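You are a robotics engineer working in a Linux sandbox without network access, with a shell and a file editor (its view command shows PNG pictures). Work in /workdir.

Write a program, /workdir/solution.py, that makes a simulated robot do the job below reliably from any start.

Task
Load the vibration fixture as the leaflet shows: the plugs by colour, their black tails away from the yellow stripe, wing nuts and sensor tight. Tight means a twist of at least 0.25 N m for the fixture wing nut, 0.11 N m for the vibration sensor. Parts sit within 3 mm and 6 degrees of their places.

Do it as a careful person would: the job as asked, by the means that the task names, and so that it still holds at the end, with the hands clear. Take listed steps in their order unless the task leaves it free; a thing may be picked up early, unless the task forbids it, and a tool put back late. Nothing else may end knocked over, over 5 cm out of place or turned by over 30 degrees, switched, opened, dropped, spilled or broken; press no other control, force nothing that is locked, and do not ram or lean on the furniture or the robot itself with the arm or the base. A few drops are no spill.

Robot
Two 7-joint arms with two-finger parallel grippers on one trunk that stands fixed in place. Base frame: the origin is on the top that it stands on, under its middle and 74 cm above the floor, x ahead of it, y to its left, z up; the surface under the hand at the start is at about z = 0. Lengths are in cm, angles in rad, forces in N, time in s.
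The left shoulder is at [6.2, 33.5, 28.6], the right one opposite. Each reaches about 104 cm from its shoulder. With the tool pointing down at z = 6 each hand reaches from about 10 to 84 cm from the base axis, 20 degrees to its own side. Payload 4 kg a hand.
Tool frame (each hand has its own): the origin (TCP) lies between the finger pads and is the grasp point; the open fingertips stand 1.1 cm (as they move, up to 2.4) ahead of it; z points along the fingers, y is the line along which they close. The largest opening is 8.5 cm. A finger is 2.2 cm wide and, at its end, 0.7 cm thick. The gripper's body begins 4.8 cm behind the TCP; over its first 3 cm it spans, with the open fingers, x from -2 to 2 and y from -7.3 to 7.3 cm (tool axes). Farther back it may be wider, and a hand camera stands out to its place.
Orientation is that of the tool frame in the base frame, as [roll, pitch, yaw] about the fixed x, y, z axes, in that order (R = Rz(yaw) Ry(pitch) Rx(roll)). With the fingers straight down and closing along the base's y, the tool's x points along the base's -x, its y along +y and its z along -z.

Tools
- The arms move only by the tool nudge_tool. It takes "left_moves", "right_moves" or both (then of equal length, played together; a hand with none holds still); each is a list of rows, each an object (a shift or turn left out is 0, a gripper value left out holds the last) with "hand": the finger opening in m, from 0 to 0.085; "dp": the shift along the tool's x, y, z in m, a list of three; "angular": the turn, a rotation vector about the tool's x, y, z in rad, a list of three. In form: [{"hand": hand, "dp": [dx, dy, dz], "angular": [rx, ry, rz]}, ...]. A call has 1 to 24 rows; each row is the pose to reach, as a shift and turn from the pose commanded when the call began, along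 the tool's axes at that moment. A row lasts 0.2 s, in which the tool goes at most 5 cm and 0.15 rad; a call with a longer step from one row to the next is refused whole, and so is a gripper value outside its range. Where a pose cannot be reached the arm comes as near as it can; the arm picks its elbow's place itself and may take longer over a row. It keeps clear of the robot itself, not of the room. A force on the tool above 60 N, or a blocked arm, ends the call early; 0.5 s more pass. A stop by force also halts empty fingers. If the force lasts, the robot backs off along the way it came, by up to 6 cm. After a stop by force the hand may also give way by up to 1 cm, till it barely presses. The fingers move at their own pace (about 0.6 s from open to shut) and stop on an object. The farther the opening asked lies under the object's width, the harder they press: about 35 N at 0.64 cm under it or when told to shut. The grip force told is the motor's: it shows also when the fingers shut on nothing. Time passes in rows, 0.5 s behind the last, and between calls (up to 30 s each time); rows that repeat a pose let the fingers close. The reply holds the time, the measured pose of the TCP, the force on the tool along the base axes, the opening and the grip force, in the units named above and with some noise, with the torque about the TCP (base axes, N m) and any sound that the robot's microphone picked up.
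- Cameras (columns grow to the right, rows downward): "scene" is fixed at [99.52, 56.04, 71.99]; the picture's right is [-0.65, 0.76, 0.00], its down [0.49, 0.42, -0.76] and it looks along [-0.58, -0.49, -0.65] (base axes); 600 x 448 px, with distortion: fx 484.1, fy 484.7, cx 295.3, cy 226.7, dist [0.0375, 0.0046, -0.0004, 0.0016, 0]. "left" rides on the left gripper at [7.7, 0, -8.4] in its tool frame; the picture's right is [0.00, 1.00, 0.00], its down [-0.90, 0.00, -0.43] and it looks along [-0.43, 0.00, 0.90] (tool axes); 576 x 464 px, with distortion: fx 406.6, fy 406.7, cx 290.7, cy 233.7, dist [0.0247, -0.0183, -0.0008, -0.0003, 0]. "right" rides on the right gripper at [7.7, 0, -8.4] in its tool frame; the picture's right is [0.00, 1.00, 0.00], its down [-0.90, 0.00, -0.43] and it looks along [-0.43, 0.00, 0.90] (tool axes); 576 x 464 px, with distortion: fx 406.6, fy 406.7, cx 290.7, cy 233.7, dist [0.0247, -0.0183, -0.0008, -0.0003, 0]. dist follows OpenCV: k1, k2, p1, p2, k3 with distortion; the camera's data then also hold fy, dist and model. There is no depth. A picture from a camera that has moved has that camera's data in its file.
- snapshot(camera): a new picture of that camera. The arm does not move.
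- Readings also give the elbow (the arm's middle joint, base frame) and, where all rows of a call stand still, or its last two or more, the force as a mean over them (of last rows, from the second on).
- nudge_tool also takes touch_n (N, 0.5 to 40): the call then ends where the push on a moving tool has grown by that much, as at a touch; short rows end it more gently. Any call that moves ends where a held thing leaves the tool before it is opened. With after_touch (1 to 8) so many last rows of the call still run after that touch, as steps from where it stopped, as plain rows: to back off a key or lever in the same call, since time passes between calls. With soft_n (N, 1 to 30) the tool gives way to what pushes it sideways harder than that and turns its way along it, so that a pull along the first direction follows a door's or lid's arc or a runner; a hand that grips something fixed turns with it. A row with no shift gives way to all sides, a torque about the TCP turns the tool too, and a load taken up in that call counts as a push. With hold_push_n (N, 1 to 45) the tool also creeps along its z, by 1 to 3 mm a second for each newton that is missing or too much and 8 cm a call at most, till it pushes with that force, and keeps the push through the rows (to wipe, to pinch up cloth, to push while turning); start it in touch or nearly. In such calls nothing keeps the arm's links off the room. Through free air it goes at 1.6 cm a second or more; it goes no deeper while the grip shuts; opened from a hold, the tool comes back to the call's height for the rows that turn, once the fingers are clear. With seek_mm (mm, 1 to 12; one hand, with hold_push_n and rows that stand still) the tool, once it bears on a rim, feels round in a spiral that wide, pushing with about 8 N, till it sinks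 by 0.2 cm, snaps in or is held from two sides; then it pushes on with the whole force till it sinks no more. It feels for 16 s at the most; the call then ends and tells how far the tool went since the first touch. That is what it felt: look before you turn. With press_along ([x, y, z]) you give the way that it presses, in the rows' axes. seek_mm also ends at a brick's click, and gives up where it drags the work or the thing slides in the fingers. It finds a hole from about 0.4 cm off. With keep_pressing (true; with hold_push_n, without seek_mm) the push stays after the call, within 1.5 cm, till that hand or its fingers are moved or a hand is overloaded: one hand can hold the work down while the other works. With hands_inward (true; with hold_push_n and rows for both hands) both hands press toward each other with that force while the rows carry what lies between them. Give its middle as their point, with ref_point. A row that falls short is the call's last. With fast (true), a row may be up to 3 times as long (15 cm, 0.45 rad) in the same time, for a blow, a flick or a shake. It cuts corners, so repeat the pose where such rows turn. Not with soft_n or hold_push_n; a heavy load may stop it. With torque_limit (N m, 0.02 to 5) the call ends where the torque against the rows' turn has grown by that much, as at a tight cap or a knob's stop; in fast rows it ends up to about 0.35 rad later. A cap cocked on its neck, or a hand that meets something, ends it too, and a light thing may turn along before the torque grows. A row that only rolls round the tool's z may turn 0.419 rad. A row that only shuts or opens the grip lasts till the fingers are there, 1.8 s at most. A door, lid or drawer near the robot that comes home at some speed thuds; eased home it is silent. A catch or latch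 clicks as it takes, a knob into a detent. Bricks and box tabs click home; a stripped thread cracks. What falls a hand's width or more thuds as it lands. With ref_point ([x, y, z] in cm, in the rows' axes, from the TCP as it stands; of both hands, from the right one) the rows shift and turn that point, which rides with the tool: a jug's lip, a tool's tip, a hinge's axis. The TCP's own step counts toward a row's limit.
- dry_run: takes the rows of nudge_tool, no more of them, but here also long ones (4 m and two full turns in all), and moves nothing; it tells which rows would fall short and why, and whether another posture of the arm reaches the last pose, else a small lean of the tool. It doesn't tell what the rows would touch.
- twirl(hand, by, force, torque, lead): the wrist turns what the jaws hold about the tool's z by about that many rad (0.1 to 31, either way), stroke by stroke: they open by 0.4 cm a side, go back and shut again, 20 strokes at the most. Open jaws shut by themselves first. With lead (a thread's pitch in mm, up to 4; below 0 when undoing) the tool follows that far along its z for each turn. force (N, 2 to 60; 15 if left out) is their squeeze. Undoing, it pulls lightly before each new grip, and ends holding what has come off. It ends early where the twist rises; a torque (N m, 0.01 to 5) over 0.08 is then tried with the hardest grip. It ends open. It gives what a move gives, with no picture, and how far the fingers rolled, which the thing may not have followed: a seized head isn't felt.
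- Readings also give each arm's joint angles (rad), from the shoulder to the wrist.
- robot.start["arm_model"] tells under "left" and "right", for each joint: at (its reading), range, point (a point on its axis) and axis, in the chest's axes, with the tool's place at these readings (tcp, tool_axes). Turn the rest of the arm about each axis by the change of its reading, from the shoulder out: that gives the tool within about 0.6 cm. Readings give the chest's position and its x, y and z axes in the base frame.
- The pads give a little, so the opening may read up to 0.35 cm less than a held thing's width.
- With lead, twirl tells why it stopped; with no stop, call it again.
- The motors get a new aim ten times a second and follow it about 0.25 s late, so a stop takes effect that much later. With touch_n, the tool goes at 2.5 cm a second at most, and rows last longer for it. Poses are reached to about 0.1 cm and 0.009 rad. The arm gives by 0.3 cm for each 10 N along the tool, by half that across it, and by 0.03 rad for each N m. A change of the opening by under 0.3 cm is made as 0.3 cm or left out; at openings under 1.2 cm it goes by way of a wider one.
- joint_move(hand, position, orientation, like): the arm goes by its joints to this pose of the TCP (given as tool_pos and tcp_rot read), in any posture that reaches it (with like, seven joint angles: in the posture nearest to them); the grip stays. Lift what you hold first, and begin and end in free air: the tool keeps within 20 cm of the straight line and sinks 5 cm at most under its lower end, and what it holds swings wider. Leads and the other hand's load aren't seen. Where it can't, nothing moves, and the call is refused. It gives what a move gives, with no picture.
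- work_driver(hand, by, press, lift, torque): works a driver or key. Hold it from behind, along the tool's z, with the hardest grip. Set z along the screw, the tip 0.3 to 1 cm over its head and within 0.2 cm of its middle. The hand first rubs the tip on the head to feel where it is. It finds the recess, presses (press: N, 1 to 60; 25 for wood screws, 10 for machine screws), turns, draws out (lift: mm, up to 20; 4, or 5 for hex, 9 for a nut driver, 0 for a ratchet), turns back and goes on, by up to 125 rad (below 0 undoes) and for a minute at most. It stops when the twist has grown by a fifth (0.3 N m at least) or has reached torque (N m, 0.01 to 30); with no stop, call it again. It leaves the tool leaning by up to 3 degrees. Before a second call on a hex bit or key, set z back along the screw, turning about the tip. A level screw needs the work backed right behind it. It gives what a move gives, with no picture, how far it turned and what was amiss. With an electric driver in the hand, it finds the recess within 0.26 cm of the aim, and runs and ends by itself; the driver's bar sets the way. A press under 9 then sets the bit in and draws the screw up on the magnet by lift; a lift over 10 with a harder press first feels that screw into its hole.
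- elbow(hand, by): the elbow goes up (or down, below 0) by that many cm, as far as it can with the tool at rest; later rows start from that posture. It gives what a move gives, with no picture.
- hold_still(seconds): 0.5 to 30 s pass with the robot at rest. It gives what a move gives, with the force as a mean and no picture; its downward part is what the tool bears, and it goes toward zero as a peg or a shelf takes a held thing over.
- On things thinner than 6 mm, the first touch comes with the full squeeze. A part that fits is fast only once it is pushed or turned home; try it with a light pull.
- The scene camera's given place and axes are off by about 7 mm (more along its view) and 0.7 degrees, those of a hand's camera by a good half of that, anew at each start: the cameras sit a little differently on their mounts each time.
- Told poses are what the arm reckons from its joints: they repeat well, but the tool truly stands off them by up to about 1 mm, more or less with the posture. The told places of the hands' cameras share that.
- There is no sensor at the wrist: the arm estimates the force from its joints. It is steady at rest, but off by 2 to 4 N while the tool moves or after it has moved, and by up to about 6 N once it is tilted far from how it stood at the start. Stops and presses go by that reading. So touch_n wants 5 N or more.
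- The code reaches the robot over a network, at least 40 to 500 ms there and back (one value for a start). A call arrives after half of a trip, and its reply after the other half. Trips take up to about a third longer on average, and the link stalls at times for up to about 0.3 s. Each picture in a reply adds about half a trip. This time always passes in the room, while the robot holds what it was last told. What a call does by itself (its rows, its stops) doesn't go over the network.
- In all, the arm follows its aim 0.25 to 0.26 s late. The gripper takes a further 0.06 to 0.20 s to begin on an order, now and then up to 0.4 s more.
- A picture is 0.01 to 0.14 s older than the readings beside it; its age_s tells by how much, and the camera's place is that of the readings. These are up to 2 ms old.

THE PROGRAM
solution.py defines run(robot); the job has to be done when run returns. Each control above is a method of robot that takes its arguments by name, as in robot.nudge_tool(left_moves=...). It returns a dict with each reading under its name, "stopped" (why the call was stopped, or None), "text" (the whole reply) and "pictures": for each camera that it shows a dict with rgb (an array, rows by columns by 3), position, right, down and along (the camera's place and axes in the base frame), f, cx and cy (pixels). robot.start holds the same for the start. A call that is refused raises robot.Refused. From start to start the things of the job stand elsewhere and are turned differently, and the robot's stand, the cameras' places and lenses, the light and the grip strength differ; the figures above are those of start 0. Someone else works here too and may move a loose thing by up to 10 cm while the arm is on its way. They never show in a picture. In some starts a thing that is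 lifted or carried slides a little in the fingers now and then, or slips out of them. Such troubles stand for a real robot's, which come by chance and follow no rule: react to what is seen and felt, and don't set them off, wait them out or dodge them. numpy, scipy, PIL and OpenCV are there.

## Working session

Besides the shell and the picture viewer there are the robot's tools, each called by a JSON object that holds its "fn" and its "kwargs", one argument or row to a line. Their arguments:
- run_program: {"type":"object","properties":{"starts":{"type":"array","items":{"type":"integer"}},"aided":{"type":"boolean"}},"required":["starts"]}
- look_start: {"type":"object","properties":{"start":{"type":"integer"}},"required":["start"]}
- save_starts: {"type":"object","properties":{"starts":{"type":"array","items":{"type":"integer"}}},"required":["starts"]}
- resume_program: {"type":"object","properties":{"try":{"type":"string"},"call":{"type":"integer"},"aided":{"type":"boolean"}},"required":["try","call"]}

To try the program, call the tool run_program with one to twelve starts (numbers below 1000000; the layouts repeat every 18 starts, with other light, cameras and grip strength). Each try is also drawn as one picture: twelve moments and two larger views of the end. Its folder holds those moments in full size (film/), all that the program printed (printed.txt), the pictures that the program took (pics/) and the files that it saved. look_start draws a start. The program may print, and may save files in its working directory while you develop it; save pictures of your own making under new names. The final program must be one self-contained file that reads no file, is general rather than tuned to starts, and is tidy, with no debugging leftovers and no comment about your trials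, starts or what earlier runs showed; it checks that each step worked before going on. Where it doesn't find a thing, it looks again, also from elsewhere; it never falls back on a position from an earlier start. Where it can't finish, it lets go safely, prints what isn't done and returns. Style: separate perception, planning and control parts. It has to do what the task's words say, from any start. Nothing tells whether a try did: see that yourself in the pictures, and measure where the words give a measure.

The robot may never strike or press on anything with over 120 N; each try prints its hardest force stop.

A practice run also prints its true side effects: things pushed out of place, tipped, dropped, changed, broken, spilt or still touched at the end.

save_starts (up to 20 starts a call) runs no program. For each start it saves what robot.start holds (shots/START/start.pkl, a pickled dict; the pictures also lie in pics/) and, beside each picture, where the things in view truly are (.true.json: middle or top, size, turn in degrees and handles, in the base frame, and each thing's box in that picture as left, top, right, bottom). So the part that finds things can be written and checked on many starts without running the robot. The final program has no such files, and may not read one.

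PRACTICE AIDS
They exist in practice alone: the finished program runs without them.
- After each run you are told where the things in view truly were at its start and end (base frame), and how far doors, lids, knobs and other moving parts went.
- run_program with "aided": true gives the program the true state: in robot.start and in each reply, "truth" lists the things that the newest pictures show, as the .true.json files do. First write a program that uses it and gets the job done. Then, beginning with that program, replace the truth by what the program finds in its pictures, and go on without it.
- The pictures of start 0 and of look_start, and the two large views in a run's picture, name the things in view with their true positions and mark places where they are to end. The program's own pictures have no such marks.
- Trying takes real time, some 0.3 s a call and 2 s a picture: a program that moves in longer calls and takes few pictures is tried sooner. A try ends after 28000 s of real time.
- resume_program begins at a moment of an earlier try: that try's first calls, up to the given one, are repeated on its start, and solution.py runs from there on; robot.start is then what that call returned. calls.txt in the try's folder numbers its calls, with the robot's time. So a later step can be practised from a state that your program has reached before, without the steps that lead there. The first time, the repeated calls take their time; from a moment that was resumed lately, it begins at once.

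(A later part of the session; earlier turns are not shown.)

```bash
cd /workdir; cat src/3a_reach.py src/4a_arm.py; cat dev/pv.py
```

```text
# ======================================================================================
# Planning
# ======================================================================================

ROW_SHIFT, ROW_TURN = 4.0, 0.14


class Reach:
    """Kinematics of one arm with its elbow up."""

    def __init__(self, start, side):
        model = start['arm_model'][side]
        points = np.array(model['point']) + start['chest position']
        self.shoulder = points[1]
        self.upper, self.fore = np.linalg.norm(points[3] - points[1]), np.linalg.norm(points[5] - points[3])
        self.hand = np.linalg.norm(np.array(model['tcp']) + start['chest position'] - points[5])
        back, signs = np.eye(4), []
        for axis, angle in zip(unit(np.array(model['axis'])), model['at']):
            signs.append(np.sign((back[:3, :3] @ axis).sum()))
            back = back @ turn(-angle * axis)
        self.signs = np.array(signs)
        self.tool_at_zero = back[:3, :3] @ np.array(model['tool_axes']).T

    def posture(self, tool):
        """Joint angles, elbow and wrist for a tool pose, or None where the arm can't take it."""
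        wrist = place_of(tool) - self.hand * tool[:3, 2]
        x, y, z = wrist - self.shoulder
        out, span = np.hypot(x, y), np.sqrt(x * x + y * y + z * z)
        if not (26.0 < span < self.upper + self.fore - 1.2 and out > 16.0):
            return None
        azimuth = np.arctan2(y, x)
        bend = PI - np.arccos((self.upper ** 2 + self.fore ** 2 - span ** 2) / (2 * self.upper * self.fore))
        lean = np.arctan2(out, z) - np.arctan2(self.fore * np.sin(bend), self.upper + self.fore * np.cos(bend))
        rest = (about_z(azimuth) @ about_y(lean + bend))[:3, :3].T @ tool[:3, :3] @ self.tool_at_zero.T
        joints = np.array([azimuth, lean, 0, bend, np.arctan2(rest[1, 2], rest[0, 2]),
                           np.arccos(np.clip(rest[2, 2], -1, 1)), np.arctan2(rest[2, 1], -rest[2, 0])])
        if abs(azimuth) > 2.4 or abs(joints[4]) > 2.2 or not 0.2 < joints[5] < 1.97 or abs(joints[6]) > 2.97:
            return None
        elbow = self.shoulder + self.upper * apply(about_z(azimuth) @ about_y(lean), UP)
        return joints * self.signs, elbow, wrist

    def strain(self, tool):
        """How near a reachable pose comes to the arm's limits: 0 is at ease."""
        joints = abs(self.posture(tool)[0])
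        near = np.array([joints[6] - 2.4, 0.75 - joints[3], joints[3] - 2.2, 0.5 - joints[5], joints[5] - 1.7])
        return 4 * np.maximum(near, 0).sum()

    @staticmethod
    def forearm(elbow, wrist):
        along = unit(elbow - wrist)
        across = unit(np.cross(UP, along))
        return Boxes((elbow + wrist)[None] / 2, np.c_[along, across, np.cross(along, across)][None],
                     np.array([[np.linalg.norm(elbow - wrist) / 2, 5.0, 4.8]]))


def straight(start, goal, long_way=False, stride=ROW_SHIFT):
    """Evenly spaced poses after start up to goal; the tool's tilt and spin change separately."""
    tilts, spins = [], []
    for pose in (start, goal):
        axis = np.cross(-UP, pose[:3, 2])
        size = np.linalg.norm(axis)
        tilts.append(axis * (np.arctan2(size, -pose[2, 2]) / max(size, 1e-9)))
        spins.append(yaw_of(turn(-tilts[-1]) @ pose @ DOWN))
    tilt, spin, way = tilts[1] - tilts[0], wrap(spins[1] - spins[0]), place_of(goal) - place_of(start)
    if long_way:
        spin -= 2 * PI * np.sign(spin)
    count = int(np.ceil(max(np.linalg.norm(way) / stride, (np.linalg.norm(tilt) + abs(spin)) / ROW_TURN, 1e-6)))
    return [frame(place_of(start) + way * k) @ turn(tilts[0] + tilt * k) @ about_z(spins[0] + spin * k) @ DOWN
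            for k in np.arange(1, count + 1) / count]


class Space:
    """Where one arm may go among given obstacles, with its opening and what it holds."""

    def __init__(self, reach, obstacles, opening, load=None):
        self.reach, self.obstacles, self.load = reach, obstacles, load
        self.fingers, self.hand = finger_boxes(opening), hand_boxes(opening)

    def allows(self, tool, margin=0.0):
        posture = self.reach.posture(tool)
        if posture is None:
            return False
        hand = Boxes.join([self.hand.at(tool).grown(0.25), Reach.forearm(*posture[1:])])
        near = self.fingers.at(tool)
        if self.load is not None:
            near = Boxes.join([near, self.load.at(tool)])
        return (hand.lowest().min() > 0.5 + margin and near.lowest().min() > margin - 0.45
                and not Boxes.join([hand, near]).touches(self.obstacles, margin))

    def passable(self, start, poses, margin):
        """Whether the arm can follow the poses; less room is asked close to both ends."""
        postures = [self.reach.posture(pose) for pose in poses]
        if any(posture is None for posture in postures):
            return False
        first = self.reach.posture(start)
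        joints = [posture[0] for posture in ([first] if first else []) + postures]
        if len(joints) > 1 and abs(np.diff(joints, axis=0)).max() > 0.8:
            return False
        ends = np.array([place_of(start), place_of(poses[-1])])
        for before, pose in zip([start] + poses, poses):
            for probe in (straight(before, pose, stride=2.0) if place_of(pose)[2] < 22 else [pose]):
                from_ends = np.linalg.norm(ends[:, :2] - place_of(probe)[:2], axis=1).min()
                if not self.allows(probe, min(margin, 0.3 * from_ends)):
                    return False
        return True

    def route(self, start, goal, margin=1.0):
        """The lowest clear way between two poses, as a list of rows; None if there is none."""
        lifts = sorted(itertools.product((0, 4, 9, 16, 26, 36), repeat=2), key=sum)
        for detour in (False, True):
            for rise, fall in lifts:
                leave, arrive = raised(start, rise), raised(goal, fall)
                if (rise and not self.allows(leave)) or (fall and not self.allows(arrive)):
                    continue
                for long_way in (False, True):
                    across = straight(leave, arrive, long_way, ROW_SHIFT / (2 if detour else 1))
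                    poses = ((straight(start, leave) if rise else []) + (self.bowed(leave, across) if detour else across)
                             + (straight(arrive, goal) if fall else []))
                    if self.passable(start, poses, margin):
                        return poses
        return None

    def bowed(self, start, poses):
        """The poses moved from their straight line toward the arm's easy working radius."""
        bowed = []
        for k, pose in enumerate(poses, 1):
            out = (place_of(pose) - self.reach.shoulder) * (1, 1, 0)
            length = np.linalg.norm(place_of(poses[-1]) - place_of(start))
            push = np.clip(45 - np.linalg.norm(out), -0.3 * length, 0.3 * length) * np.sin(PI * k / len(poses))
            bowed.append(frame(unit(out) * push) @ pose)
        return bowed


def looking_at(target, distance, yaw, slant=0.0):
    """Tool pose whose camera sees the target in mid picture; at slant 0 it looks straight down."""
    rotation = about_z(yaw) @ DOWN @ about_y(0.445 - slant)
    return frame(target) @ rotation @ frame(-apply(CAMERA_ON_TOOL, (0, 0, distance)))


# ======================================================================================
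# Control
# ======================================================================================

class Trouble(Exception):
    """A step did not work."""


class Slipped(Trouble):
    """What the hand held has left it."""


class Arm:
    """One arm with its gripper and camera; keeps track of the commanded pose."""

    def __init__(self, robot, side):
        self.robot, self.side = robot, side
        self.reach = Reach(robot.start, side)
        self.reply = robot.start
        self.aim = self.pose
        self.opening = min(self.width, 8.5)
        self.mount = np.eye(4)

    def reading(self, name):
        return np.array(self.reply[f'{self.side}_{name}'], float)

    @property
    def pose(self):
        return frame(self.reading('tool_pos'), Rotation.from_euler('xyz', self.reading('tcp_rot')).as_matrix())

    @property
    def width(self):
        return float(self.reading('width'))

    def rows(self, poses, opening=None):
        rows = []
        for pose in poses:
            step = inverse(self.aim) @ pose
            rows.append({'dp': (place_of(step) / 100).tolist(), 'angular': rotation_vector(step).tolist()})
            if opening is not None:
                rows[-1]['hand'] = float(np.clip(opening, 0, 8.5)) / 100
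        return {f'{self.side}_moves': rows}

    def follow(self, poses, opening=None, **options):
        """Moves through the poses; returns why it stopped early, or None."""
        if opening is not None:
            self.opening = opening
        for first in range(0, len(poses), 24):
            part = poses[first:first + 24]
            self.reply = self.robot.nudge_tool(**self.rows(part, opening), **options)
            self.aim = part[-1]
            stopped = self.reply['stopped']
            distance, angle = apart(self.aim, self.pose)
            if stopped or distance > 0.5 or angle > 0.05 or 'hold_push_n' in options:
                self.aim = self.pose
                return stopped or 'fell short'
        return None

    def move(self, goal, opening=None, stride=ROW_SHIFT, **options):
        return self.follow(straight(self.aim, goal, stride=stride), opening, **options)

    def grip(self, opening):
        return self.follow([self.aim] * 2, opening)

    def swing_to(self, goal):
        """Goes by the joints to a pose in free air, ending with the elbow up."""
        self.reply = self.robot.joint_move(
            hand=self.side, position=place_of(goal).tolist(), like=self.reach.posture(goal)[0].tolist(),
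            orientation=Rotation.from_matrix(goal[:3, :3]).as_euler('xyz').tolist())
        self.aim = self.pose if self.reply['stopped'] else goal
        return self.reply['stopped']

    def picture(self):
        return self.robot.snapshot(camera=self.side)['pictures'][self.side]


import sys,glob,pickle,time,os
os.environ['OMP_NUM_THREADS']='1'; os.environ['OPENBLAS_NUM_THREADS']='1'
for f in sorted(glob.glob('/workdir/src/*.py')): exec(compile(open(f).read(),f,'exec'))
np.set_printoptions(precision=3,suppress=True,linewidth=200)
def load(f,mount=np.eye(4)):
    d=pickle.load(open(f,'rb')); v=View(d['pic'],d['tool'],d['width'],mount); v.truth=d.get('truth'); v.name=f; return v
def true_thing(t):
    n=t['name']; P=shift(t['centre'][0],t['centre'][1],0)@about_z(np.radians(t['yaw']))
    if n=='fixture base': return Thing(BASE,P)
    if n=='plug saddle': return Thing(SADDLE,P)
    if n=='clamp bar': return Thing(BAR,P)
    if 'field plug' in n: s=PLUGS[n.split()[0]]; return Thing(s,P@about_z(PI/2)@s.rests['level'])
    if n=='fixture wing nut':
        r='level' if t['tilt']>45 else 'upright'; return Thing(NUT,P@NUT.rests[r],r)
    if n=='vibration sensor': return Thing(SENSOR,P@about_z(PI/2)@SENSOR.rests['level'])
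    if n=='leaflet': return Thing(LEAFLET,P@shift(y=-9.65))
def true_things(T): return [x for x in map(true_thing,T) if x]
def overlay(v,things,others=(),sc=2,box=None,edges=True):
    im=cv2.resize(np.clip(v.rgb[...,::-1],0,255).astype(np.uint8),None,fx=sc,fy=sc,interpolation=cv2.INTER_CUBIC)
    cs,_=cv2.findContours(cv2.resize((~v.usable).astype(np.uint8),None,fx=sc,fy=sc),cv2.RETR_LIST,cv2.CHAIN_APPROX_NONE); cv2.drawContours(im,cs,-1,(255,255,0),1)
    for t in things:
        p,n,e,w=match_edges(v,t,others,2.5)
        if not len(p): continue
        u=v.project(apply(t.pose,p)); m=e-(u*n).sum(1)
        for a,k,ww in zip((u+.5)*sc-.5,m,w): cv2.circle(im,tuple(np.round(a*16).astype(int).tolist()),16,(255,0,255) if abs(k)<1 and ww>.1 else (0,0,255),-1,cv2.LINE_AA,4)
    if box is not None:
        c=(v.project(box[0][None])[0]*sc).astype(int); r=box[1]; im=cv2.copyMakeBorder(im,r,r,r,r,0); c=np.clip(c,0,[im.shape[1]-2*r,im.shape[0]-2*r]); im=im[c[1]:c[1]+2*r,c[0]:c[0]+2*r]
    return im
def sheet(ims,nc,out='/workdir/pics/m.png'):
    H=max(i.shape[0] for i in ims);W=max(i.shape[1] for i in ims); a=[cv2.copyMakeBorder(i,0,H-i.shape[0],0,W-i.shape[1],0) for i in ims]
    while len(a)%nc: a.append(a[0]*0)
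    cv2.imwrite(out,np.vstack([np.hstack(a[i:i+nc]) for i in range(0,len(a),nc)]))
def motion(x): return frame(x[:3])@turn(x[3:6])
```

```bash
cd /workdir; cat dev/surv1.py dev/gather.py dev/dims.py dev/dim_base.py; ls runs; ls runs/020_start0
```

```text
exec(open('/workdir/dev/pv.py').read())
for k in map(int,sys.argv[1:]):
    V=[load(f) for f in sorted(glob.glob(f'runs/020_start{k}/*_survey?.pkl'))]; t0=time.time()
    T=true_things(list({(t['name'],tuple(t['centre'])):t for v in V for t in v.truth}.values()))
    g=Ground()
    for v in V: g.add(v)
    B=g.boards(); L=[t for t in T if t.shape is LEAFLET][0]
    print(k,'boards',[(round(b.score,2),place_of(inverse(L.pose)@b.pose)[:2].round(1).tolist(),round(np.degrees(yaw_of(inverse(L.pose)@b.pose)))) for b in B],round(time.time()-t0,1))
    line=''
    for S in [BASE,SADDLE,BAR,*PLUGS.values(),SENSOR,NUT]:
        F=[f for v in V for f in find(v,S,[t for t in T if t.shape is not S and S is NUT or t.shape is BASE and S is not BASE],ground_point(v),38,[r for r in S.rests if r in('level','upright')],count=3)]
        good=[max([f.score for f in F if np.linalg.norm(f.middle-t.middle)<1.5],default=0) for t in T if t.shape is S]
        bad=max([f.score for f in F if all(np.linalg.norm(f.middle-t.middle)>1.5 for t in T if t.shape is S)],default=0)
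        line+=f' {S.name[:5]} {np.round(good,2).tolist()}/{bad:.2f}'
    print('  ',line,round(time.time()-t0,1))
import pickle, sys, time
def truth_pose(t):
    a = np.radians(t['yaw']); return shift(t['centre'][0], t['centre'][1], 0) @ about_z(a)
def run(robot):
    log = open('log.txt', 'w'); P = lambda *a: print(*a, file=log, flush=True)
    T = robot.start['truth']; arms = {s: Arm(robot, s) for s in ('left', 'right')}
    base = truth_pose([t for t in T if 'base' in t['name']][0]); leaf = truth_pose([t for t in T if t['name'] == 'leaflet'][0]) @ shift(y=-9.65)
    obstacles = Boxes.join([TRUNK, BASE.boxes.at(base), LEAFLET.boxes.at(leaf).grown(1.5)])
    def snap(a, name):
        r = robot.snapshot(camera=a.side); pickle.dump(dict(pic=r['pictures'][a.side], tool=a.pose, width=a.width, truth=r.get('truth'), side=a.side), open(f'{a.side}_{name}.pkl', 'wb'))
    def go(a, g, opening=None):
        t = time.time(); path = Space(a.reach, obstacles, 8.5).route(a.aim, g)
        if path is None: P('no route', a.side, np.round(place_of(g), 1)); return False
        t = time.time()-t; s = a.follow(path, opening)
        P(a.side, len(path), round(t, 2), np.round(place_of(g), 1), s, np.round(a.reach.posture(g)[0], 2), a.reading('joint angles'), a.reply['time_s'])
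        return True
    def outward(a, xy): return np.arctan2(xy[1]-a.reach.shoulder[1], xy[0]-a.reach.shoulder[0])+PI
    park = {s: shift(30, y, 42) @ about_z(outward(arms[s], (30, y))) @ DOWN for s, y in (('left', 55), ('right', -55))}
    for s, a in arms.items():
        a.move(raised(a.aim, 42-a.aim[2, 3])); P(a.swing_to(park[s]), a.reading('joint angles'), a.reply['time_s'])
    for s, spots in (('left', [(68, 12), (42, 16), (18, 8)]), ('right', [(20, -20), (38, -35), (55, -14)])):
        a = arms[s]
        for i, xy in enumerate(spots):
            for slant, dy in [(0, 0), (.2, 0), (.3, .8), (.3, -.8), (.445, 0), (.445, .8), (.445, -.8), (.1, 1.6), (.1, -1.6)]:
                g = looking_at((*xy, 0), 50+5*slant, outward(a, xy)+dy, slant)
                if a.reach.posture(g) is not None and a.reach.strain(g) < .3 and go(a, g): snap(a, f'survey{i}'); break
        if s == 'left' or base[0, 3] < 30:
            c = place_of(base); y0 = outward(a, c)
            for i, (dy, h, off) in enumerate([(-2.0, 24, (0, 0)), (0, 24, (0, 0)), (2.0, 24, (0, 0)), (1.0, 17, (0, 0)), (0, 26, (0, 7)), (0, 26, (0, -7))]):
                if go(a, frame(c+h*UP) @ about_z(y0+dy) @ DOWN @ shift(*off), [8.5, 6, 3, 1.5, 0, 4.6][i]): snap(a, f'cal{i}')
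            g = a.aim
            for k in range(3):
                g = g @ shift(1, .5, 1); a.move(g); e = [place_of(inverse(g) @ a.pose).round(3)]
                for j in range(3):
                    a.follow([a.aim @ inverse(a.pose) @ g]); e.append(place_of(inverse(g) @ a.pose).round(3))
                a.move(a.aim @ shift(z=.5), stride=.25); e.append(place_of(inverse(g @ shift(z=.5)) @ a.pose).round(3))
                P('settle', *e)
        if s == 'left':
            n = 0
            for t in T:
                if ('nut' in t['name'] or 'sensor' in t['name'] or 'grey' in t['name']) and t['centre'][1] > -10 and t['centre'][0] > 14:
                    c = np.array([*t['centre'][:2], 0])
                    if go(a, frame(c+11*UP) @ about_z(outward(a, c)+0.8) @ DOWN, 4.6): snap(a, f'near{n}'); n += 1
        go(a, park[s], 8.5)
exec(open('/workdir/dev/pv.py').read())
from scipy.spatial import cKDTree
def fit_dims(build,p0,sig,groups,iters=3,reach=(4,3,2)):
    """groups: list of (arrange(x,shape)->[(view,thing)], spread, others); per group nuisance parameters are marginalised"""
    p=np.array(p0,float); sig=np.array(sig,float); X=[np.zeros(len(g[1])) for g in groups]
    for r in reach:
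        S=build(p); D=[build(p+1e-4*e) for e in np.eye(len(p))]; H=np.diag(sig**-2.); b=(p-p0)/sig**2; tree=cKDTree(S.edge_points[0]); sup=[]; res=[]
        dP=[(d.edge_points[0]-S.edge_points[0])/1e-4 if len(d.edge_points[0])==len(S.edge_points[0]) else None for d in D]
        assert all(d is not None for d in dP),[d is None for d in dP]
        for gi,(arr,spread,others) in enumerate(groups):
            x,s=fit_edges(lambda x:arr(x+X[gi],S),spread,(r*2,r,r),others); X[gi]+=x; x=X[gi]; sup.append(s)
            ms=[match_edges(v,t,others,r) for v,t in arr(x,S)]; idx=[tree.query(m[0])[1] if len(m[0]) else np.zeros(0,int) for m in ms]
            f=lambda x,dp=None:np.concatenate([(v.project(apply(t.pose,m[0]+(0 if dp is None else 1e-4*dp[i])))*m[1]).sum(1)-m[2] for (v,t),m,i in zip(arr(x,S),ms,idx)])
            m0=f(x); w=np.concatenate([m[3] for m in ms])/(1+(m0/(r/3))**2)/4; res+=list(m0[w>.05])
            A=np.array([f(x+1e-4*e)-m0 for e in np.eye(len(x))]).T/1e-4; B=np.array([f(x,d)-m0 for d in dP]).T/1e-4
            N=np.linalg.inv(A.T*w@A+np.diag(np.array(spread)**-2.)); C=B.T*w@A
            H+=B.T*w@B-C@N@C.T; b+=B.T*w@m0-C@N@(A.T*w@m0+x/np.array(spread)**2)
        p=p-np.linalg.solve(H,b); print(p,'sup',round(np.mean(sup),2),'mad',round(np.median(np.abs(res)),3))
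    print('sd',np.sqrt(np.diag(np.linalg.inv(H)))); return p,X
exec(open('/workdir/dev/dims.py').read())
def build(p):
    L,W,sx,y0,y1,d,dt,top,X=p
    sol=[block((-L,L),(-W,W),(0,PLATE-.07),'plate',sharp_from=.7),block((-sx,sx),(y0,y1),(PLATE,PLATE+.02),'yellow',mark=True)]
    for x in (-X,X): sol+=[column(.7,(PLATE,10.1),'metal',x,sharp_from=99),column(d,(10.1,top-.12),'metal',x),column((d,dt),(top-.12,top),'metal',x)]
    return Shape('base',sol)
M=pickle.load(open('dev/mounts.pkl','rb')); G=[]
for (k,side),(mount,pose) in M.items():
    V=[load(f,mount) for f in sorted(glob.glob(f'runs/020_start{k}/{side}_cal?.pkl'))]
    def arr(x,S,V=V,pose=pose):
        d=motion(x); P=nudged(pose,np.r_[x[6:8],0,0,0,x[8]])
        return [(v,Thing(S,nudged(v.camera@inverse(d)@v.from_world@P,np.r_[x[9+3*i:12+3*i],0,0,0]))) for i,v in enumerate(V)]
    G.append((arr,[.5]*3+[.01]*3+[1,1,.1]+[.03]*3*len(V),()))
p,X=fit_dims(build,[10.46,5.46,8.01,-5.2,-4.2,.8,.6,11.5,8.8],[.1]*9,G,reach=(4,3,2,2))
for ((k,side),(mount,pose)),x in zip(list(M.items()),X):
    M[k,side]=mount@motion(x),nudged(pose,np.r_[x[6:8],0,0,0,x[8]]); print(k,side,place_of(M[k,side][0]),np.degrees(rotation_vector(M[k,side][0])),x[9:].reshape(-1,3).std(0))
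pickle.dump(M,open('dev/mounts2.pkl','wb'))
002_start1
003_start0
004_start0
005_start0
006_start0
007_start0
008_start0
009_start0
010_start0
011_start0
012_start0
013_start0
014_start0
015_start0
016_start10
016_start13
016_start16
016_start2
016_start4
016_start8
017_start10
017_start2
017_start7
017_start9
018_start2
018_start3
018_start7
019_start2
019_start3
019_start7
020_start0
020_start1
020_start11
020_start12
020_start14
020_start15
020_start16
020_start2
020_start3
020_start4
020_start5
020_start9
021_start0
z.png
calls.txt
film
film.png
left_cal0.pkl
left_cal0.png
left_cal1.pkl
left_cal1.png
left_cal2.pkl
left_cal2.png
left_cal3.pkl
left_cal3.png
left_cal4.pkl
left_cal4.png
left_cal5.pkl
left_cal5.png
left_near0.pkl
left_near0.png
left_near1.pkl
left_near1.png
left_near2.pkl
left_near2.png
left_near3.pkl
left_near3.png
left_survey0.pkl
left_survey0.png
left_survey1.pkl
left_survey1.png
left_survey2.pkl
left_survey2.png
log.txt
pics
printed.txt
right_survey0.pkl
right_survey0.png
right_survey1.pkl
right_survey1.png
right_survey2.pkl
right_survey2.png
solution.py
```

```bash
cd /workdir; cat dev/explib.py dev/t8.py; cat dev/t6.py
```

```text
import numpy as np, cv2, pickle, time, json
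from scipy.spatial.transform import Rotation as Rot

def rpy2R(r): return Rot.from_euler('xyz', r).as_matrix()
def Rz(a): return Rot.from_euler('z', a).as_matrix()
def Ry(a): return Rot.from_euler('y', a).as_matrix()
def Rx(a): return Rot.from_euler('x', a).as_matrix()
DOWN = np.diag([-1., 1, -1])
def down(yaw=0., pitch=0.): return Rz(yaw) @ DOWN @ Ry(pitch)
CAM = np.array([7.7, 0, -8.4]); CAMDIR = np.array([-0.4305, 0, 0.9026])

class Ex:
    def __init__(s, robot):
        s.r = robot; s.last = robot.start; s.n = 0
        if 'left_tool_pos' not in s.last:
            t = s.last.get('truth'); s.last = robot.hold_still(seconds=0.5); s.last['truth'] = t
        s.cmd = {h: s.meas(h) for h in ('left', 'right')}
    def meas(s, h): return np.array(s.last[h+'_tool_pos'], float), rpy2R(s.last[h+'_tcp_rot'])
    def note(s, r, tag=''):
        s.last = r
        print(tag, '|', r['text'].replace('\n', '; '), '| pics', list(r.get('pictures', {})))
        return r
    def move(s, h, p=None, R=None, hand=None, step=4.5, astep=0.14, quiet=False, **kw):
        p0, R0 = s.cmd[h]
        p = p0 if p is None else np.array(p, float); R = R0 if R is None else R
        rv = Rot.from_matrix(R0.T @ R).as_rotvec()
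        n = int(max(1, np.ceil(np.linalg.norm(p-p0)/step), np.ceil(np.linalg.norm(rv)/astep)))
        poses = [(p0+(p-p0)*k/n, R0 @ Rot.from_rotvec(rv*k/n).as_matrix()) for k in range(1, n+1)]
        for i in range(0, n, 24):
            pa, Ra = s.cmd[h]; rows = []
            for q, Q in poses[i:i+24]:
                row = {'dp': (Ra.T @ (q-pa)/100).tolist(), 'angular': Rot.from_matrix(Ra.T @ Q).as_rotvec().tolist()}
                if hand is not None: row['hand'] = hand/100
                rows.append(row)
            t = time.time()
            r = s.r.nudge_tool(**{h+'_moves': rows}, **kw); s.last = r
            s.cmd[h] = poses[min(i+24, n)-1]
            m = s.meas(h)
            print('move', h, np.round(s.cmd[h][0], 2), 'err', np.round(m[0]-s.cmd[h][0], 2), np.round(Rot.from_matrix(s.cmd[h][1].T@m[1]).as_rotvec(), 3), 'F', r[h+'_wrist_force'], 'w', r[h+'_width'], 'q', r[h+'_joint angles'], 't', r['time_s'], 'stop', r['stopped'], list(r.get('pictures', {})), round(time.time()-t, 1))
            if not quiet: print('   ', r['text'].replace('\n', '; '))
            if r['stopped']:
                s.cmd[h] = m; break
        return r
    def snap(s, cam, name):
        r = s.r.snapshot(camera=cam); s.last = {**s.last, **r}
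        pickle.dump(r, open(f'{name}.pkl', 'wb'))
        cv2.imwrite(f'{name}.png', r['pictures'][cam]['rgb'][..., ::-1])
        return r
    def look(s, h, target, R, dist, name):
        p = np.array(target, float) - R @ (CAM + CAMDIR*dist)
        s.move(h, p, R, quiet=True)
        return s.snap(h, name)

def rodr(a, t):
    K = np.array([[0, -a[2], a[1]], [a[2], 0, -a[0]], [-a[1], a[0], 0]])
    return np.eye(3) + np.sin(t)*K + (1-np.cos(t))*K@K

class Kin:
    def __init__(s, start, h):
        m = start['arm_model'][h]
        s.at = np.array(m['at']); s.rng = np.array(m['range']); s.pt = np.array(m['point']) + start['chest position']
        s.ax = np.array(m['axis']); s.ax /= np.linalg.norm(s.ax, axis=1)[:, None]
        s.tcp = np.array(m['tcp']) + start['chest position']
        s.R0 = Rot.from_matrix(np.array(m['tool_axes']).T).as_matrix()
    def fk(s, q):
        R = np.eye(3); t = np.zeros(3); P = []; A = []
        for i in range(7):
            P.append(R@s.pt[i]+t); A.append(R@s.ax[i])
            Q = rodr(s.ax[i], q[i]-s.at[i]); t = t + R@(s.pt[i]-Q@s.pt[i]); R = R@Q
        return R@s.tcp+t, R@s.R0, np.array(P), np.array(A)
    def ik(s, p, R, q):
        q = np.array(q, float)
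        for it in range(150):
            x, Q, P, A = s.fk(q)
            e = np.r_[(p-x)/30, Rot.from_matrix(R@Q.T).as_rotvec()]
            J = np.vstack([np.cross(A, x-P).T/30, A.T])
            Jp = J.T@np.linalg.inv(J@J.T+1e-4*np.eye(6))
            g = np.zeros(7); g[2] = -0.3*q[2]
            dq = Jp@e + (np.eye(7)-Jp@J)@g*(it < 100)
            dq *= min(1, 0.3/np.abs(dq).max())
            q = np.clip(q+dq, s.rng[:, 0]+0.03, s.rng[:, 1]-0.03)
            if np.abs(dq).max() < 1e-4: break
        return q, np.linalg.norm(e)*30
    def solve(s, p, R):
        w = p - 31*R[:, 2] - s.pt[1]; az = np.arctan2(w[1], w[0]); best = None
        for q7 in (0, 2, -2):
            q, e = s.ik(p, R, [az*np.sign(s.ax[0][2]), .6, 0, 1.3, 0, 1.2, q7])
            if best is None or e < best[1]-0.01: best = q, e
        return best

def jmove(e, h, p, R, quiet=True):
    k = Kin(e.r.start, h) if not hasattr(e, 'kin') else e.kin[h]
    q, err = k.solve(np.array(p, float), R); t = time.time()
    try:
        r = e.r.joint_move(hand=h, position=[float(v) for v in p], orientation=Rot.from_matrix(R).as_euler('xyz').tolist(), like=q.tolist())
    except e.r.Refused as x:
        print('REFUSED', h, p, x, np.round(q, 2), round(err, 2)); return None
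    e.last = r; e.cmd[h] = (np.array(p, float), R); m = e.meas(h)
    print('jmove', h, np.round(p, 1), 'ik', np.round(q, 2), round(err, 2), 'got', r[h+'_joint angles'], 'err', np.round(m[0]-p, 2), 't', r['time_s'], r['stopped'], round(time.time()-t, 1))
    if not quiet: print(r['text'])
    return r
def jlook(e, h, target, R, dist, name):
    p = np.array(target, float) - R @ (CAM + CAMDIR*dist)
    if jmove(e, h, p, R): return e.snap(h, name)

def tip(w): return np.sqrt(32.6-(w/2-.49)**2)-3.27
def grip(e, h, w):
    r = e.r.nudge_tool(**{h+'_moves': [{'hand': w/100}]*2}); e.last = r
    print('grip', w, '->', r[h+'_width'], r[h+'_gripper_force'], r[h+'_wrist_force'], r['stopped'])
    return r
def touch(e, h, d, n=6, **kw):
    p, R = e.cmd[h]
    r = e.move(h, p+np.array(d, float), R, step=0.4, quiet=True, touch_n=n, **kw)
    print('   touch at', r[h+'_tool_pos'], r['stopped'], r[h+'_moment']); return r
def show(e, name, d=16, dz=-1.5):
    # the left hand shows what it holds to the right camera, from two sides
    p = np.array([45, 8, 38.])
    jmove(e, 'left', p, down(np.pi))
    jlook(e, 'right', p+[0, 0, dz], down(np.pi/2, -1.126), d+6, name+'_a')
    e.move('left', p, down(np.pi/2), quiet=True); e.snap('right', name+'_b')

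L = 'left'; pi = np.pi
def things(e, name): return [t for t in e.last['truth'] if name in t['name']]
def near(e, name, xy): return min(things(e, name), key=lambda t: np.hypot(t['centre'][0]-xy[0], t['centre'][1]-xy[1]))
def wrap(a): return (a+pi) % (2*pi)-pi
def outward(p, yaw):
    az = np.arctan2(p[1]-(33.5 if L == "left" else -33.5), p[0]-6)+pi
    return yaw if abs(wrap(yaw-az)) < pi/2 else yaw+pi
def go(e, p, R, **kw): return e.move(L, p, R, quiet=True, **kw)
def rest(e, h=L):
    r = e.r.hold_still(seconds=0.5); e.last = r; print('   rest', r[h+'_tool_pos'], r[h+'_wrist_force'], r[h+'_moment']); return r

B = np.array([44.9, 12.6, 0]); BY = np.radians(3); BR = Rz(BY); Z = np.array([0, 0, 1.])
def relocate(e, name, xy, up_deg, length, sg, w, spot, to_deg):
    t = near(e, name, xy); c = np.array(t['centre']); a = np.radians(up_deg); u = np.array([np.cos(a), np.sin(a), 0])
    foot = c-u*length/2; p = foot+sg*u; p[2] = tip(w)+0.15; y = outward(p, a); R = down(y)
    jmove(e, L, p+[0, 0, 20], R); go(e, p+[0, 0, 4], R, hand=w+1.6); go(e, p, R); grip(e, L, 0); e.snap(L, name+'_topgrip'); go(e, p+[0, 0, 14], R)
    b = np.radians(to_deg); R = down(y+b-a); u = np.array([np.cos(b), np.sin(b), 0]); q = np.array([spot[0], spot[1], p[2]])+sg*u
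    jmove(e, L, q+[0, 0, 14], R); go(e, q+[0, 0, .6], R); touch(e, L, [0, 0, -1]); grip(e, L, w+1); go(e, q+[0, 0, 14], R); e.snap(L, name+'_reloc'); print(near(e, name, q))
def upright(e, name, xy, up_deg, length, s1, w, tag):
    t = near(e, name, xy); c = np.array(t['centre']); a = np.radians(up_deg); u = np.array([np.cos(a), np.sin(a), 0])
    foot = c-u*length/2; k = np.sqrt(.5); s = s1-1.1*k+k*tip(w); h = 0.15+1.1*k+k*tip(w)
    d = -k*u-k*Z; x = -(k*u-k*Z); R = np.c_[x, np.cross(d, x), d]
    p = foot+s*u; p[2] = h
    jmove(e, L, p+[0, 0, 14], R); go(e, p+[0, 0, 5], R, hand=w+1.6); e.snap(L, tag+'_pre'); go(e, p+[0, 0, 1], R); touch(e, L, [0, 0, -1]); grip(e, L, 0); e.snap(L, tag+'_grip')
    go(e, p+[0, 0, 4], R); Q = Rot.from_rotvec(np.cross(u, Z)*pi/2).as_matrix()
    spot = np.array([c[0], c[1], 0]); p2 = spot+Q@(p-foot); go(e, p2+[0, 0, 4], Q@R); e.snap(L, tag+'_turned')
    go(e, p2+[0, 0, .8], Q@R); touch(e, L, [0, 0, -1.2]); print('expected', p2); rest(e); grip(e, L, w+1.6); go(e, p2+[0, 0, 10], Q@R); e.snap(L, tag+'_stand'); print(near(e, name, spot))
def squeeze(e, widths, clear=0.12):
    p, R = e.cmd[L]; rows = []
    for w in widths:
        z = tip(w)+clear
        rows.append({'hand': w/100, 'dp': (R.T@np.array([0, 0, z-p[2]])/100).tolist()})
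    r = e.r.nudge_tool(**{L+"_moves": rows}); e.last = r; e.cmd[L] = (np.array([p[0], p[1], z]), R)
    if r['stopped']: e.cmd[L] = e.meas(L)
    print("squeeze", r[L+"_width"], r[L+"_gripper_force"], r[L+"_wrist_force"], r["stopped"])
import sys
def tipgrasp(t, th, rho, sc, cam):
    a = np.radians(t['yaw']-90); u = np.array([np.cos(a), np.sin(a), 0]); foot = np.array([*t['centre'][:2], 0])-u
    if t['tilt'] > 100: foot = foot-0.1*u
    d = -np.sin(th)*u-np.cos(th)*Z; x = cam*(np.cos(th)*u-np.sin(th)*Z); R = np.c_[x, np.cross(d, x), d]
    p = foot+(sc+tip(3.8)*np.sin(th))*u+(0.1+1.1*np.sin(th)+tip(3.8)*np.cos(th))*Z
    Q = Rot.from_rotvec(u*rho).as_matrix(); c = foot+0.85*Z
    p = c+Q@(p-c); R = Q@R
    low = min((p+R@[sx*1.1, sy*2.45, tip(3.8)])[2] for sx in (-1, 1) for sy in (-1, 1)); p[2] += 0.03-low
    return p, R, foot, u
def take(e, t, th, cam, sc, first=True, rhos=None):
    for rho in rhos or ([0, .11, -.11] if t['foot_top_z'][0] > -0.2 or t['tilt'] > 100 else [.11, -.11, .11, -.11]):
        p, R, foot, u = tipgrasp(t, th, rho, sc, cam)
        if first: jmove(e, L, p+[0, 0, 20], R); first = False
        go(e, p+[0, 0, 4], R, hand=4.6); e.snap(L, 'pre%d' % e.n); e.n += 1; t2 = near(e, 'nut', p)
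        if np.hypot(*(np.array(t2['centre'])-t['centre'])[:2]) > 0.3: return take(e, t2, th, cam, sc, False)
        go(e, p+[0, 0, .5], R); touch(e, L, [0, 0, -1.2]); z0 = e.meas(L)[0][2]; print('NUT touch', round(z0-p[2], 2), e.last[L+'_wrist_force']); go(e, np.r_[p[:2], z0-0.02], R); r = grip(e, L, 3.3); e.snap(L, 'grip%d' % e.n)
        ok = r[L+'_width'] > 3.6 and r[L+'_gripper_force'] > 12
        print('NUT take', e.n, 'rho', rho, t['tilt'], t['foot_top_z'], '->', r[L+'_width'], r[L+'_gripper_force'], r[L+'_wrist_force'], ok)
        if ok: e.rho = rho; return p, R, foot, u
        grip(e, L, 4.6); go(e, p+[0, 0, 4], R); e.snap(L, 'miss'); t = near(e, 'nut', p)
def run(robot):
    global L
    out = sys.stdout; sys.stdout = open('log.txt', 'w')
    e = Ex(robot); e.kin = {h: Kin(robot.start, h) for h in ('left', 'right')}
    nuts = things(e, 'nut')
    jmove(e, 'right', np.array([25, -50, 42.]), down(pi-1.0))
    for n, t in enumerate(nuts):
        a = np.radians(t['yaw']-90); cam = 1 if np.sin(a) > 0 else -1
        g = take(e, t, 0, cam, 2.0)
        if g is None: go(e, e.cmd[L][0]+[0, 0, 18], e.cmd[L][1]); continue
        p, R, foot, u = g; go(e, p+[0, 0, 18], R)
        spot = np.array([50, 33, 0]); Q = Rz(-pi/2-a)
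        p2 = spot+Q@(p-foot); R2 = Q@R
        jmove(e, L, p2+[0, 0, 18], R2); go(e, p2+[0, 0, 1], R2); touch(e, L, [0, 0, -1.5]); rhos = None
        for k in range(3):
            grip(e, L, 4.6); go(e, p2+[0, 0, 4], R2); e.snap(L, f'reloc{n}'); t = near(e, 'nut', spot); print('NUT relocated', t)
            if k == 0: go(e, p2+[0, 0, 20], R2)
            g = take(e, t, 0.1*(k == 2), 1, 2.0, k == 0, rhos)
            if g is None: break
            p2, R2 = g[:2]; rhos = [e.rho, -e.rho, e.rho]
        if g is None: go(e, e.cmd[L][0]+[0, 0, 18], e.cmd[L][1]); continue
        p, R, foot, u = g; go(e, p+[0, 0, 5], R); grip(e, L, 0); th2 = np.radians(63)
        d = np.sin(th2)*u-np.cos(th2)*Z; x = (np.cos(th2)*u+np.sin(th2)*Z); R2 = np.c_[x, np.cross(d, x), d]
        spot = foot+[-7+14*n, 0, 0]
        p2 = spot+R2@R.T@(p-foot); go(e, p2+[0, 0, 5], R2); go(e, p2+[0, 0, 1], R2); touch(e, L, [0, 0, -1.6]); print('NUT expected z', p2[2], e.meas(L)[0][2]); e.snap(L, f'down{n}'); grip(e, L, 5.2); go(e, p2+[0, 0, 6], R2); go(e, spot+[0, 0, 20], R); e.snap(L, f'stand{n}')
        print('NUT result', near(e, 'nut', spot), np.round(spot, 1))
    sys.stdout.flush(); sys.stdout = out

def run(robot):
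    global L
    e = Ex(robot); e.kin = {h: Kin(robot.start, h) for h in ('left', 'right')}
    nuts = things(e, 'nut'); t0 = time.time()
    jmove(e, 'left', np.array([25, 50, 42.]), down(pi+1.0)); L = 'right'
    for n, t in enumerate(nuts):
        for attempt in range(3):
            if t['tilt'] < 10: break
            a = np.radians(t['yaw']-90); u = np.array([np.cos(a), np.sin(a), 0]); v = np.cross(Z, u); foot = np.array([*t['centre'][:2], 0])-u
            p = foot+0.9*u+0.4*v+[0, 0, tip(5.6)+0.12]; R = down(outward(p, a))
            if attempt == 0: jmove(e, L, p+[0, 0, 30], R)
            go(e, p+[0, 0, 5], R, hand=5.6); e.snap(L, f'n{n}_{attempt}a'); t2 = near(e, 'nut', p); print('NUT before', t2)
            if np.hypot(*(np.array(t2['centre'])-t['centre'])[:2]) > 0.3: t = t2; continue
            go(e, p, R)
            squeeze(e, [w for w in [5.0, 4.4, 4.0, 3.6, 3.2, 2.8, 2.45, 2.1] for _ in range(3)])
            e.snap(L, f'n{n}_{attempt}b')
            squeeze(e, [3, 4.5], 0.3); go(e, p+[0, 0, 5], R); e.snap(L, f'n{n}_{attempt}c'); t = near(e, 'nut', p); print('NUT after', t, 'moved along u, v', np.round((np.array(t['centre'])-foot)@u, 1), np.round((np.array(t['centre'])-foot)@v, 1))
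        go(e, e.cmd[L][0]*[1, 1, 0]+[0, 0, 33], e.cmd[L][1])
    r = robot.dry_run(right_moves=[{'dp': [0, 0, .1]}, {'dp': [.6, 0, .1]}, {'dp': [-.35, 0.2, .28]}, {'dp': [0, 0, 0], 'angular': [0, 0, 3.0]}]); print(r)
    print('real', time.time()-t0)
```

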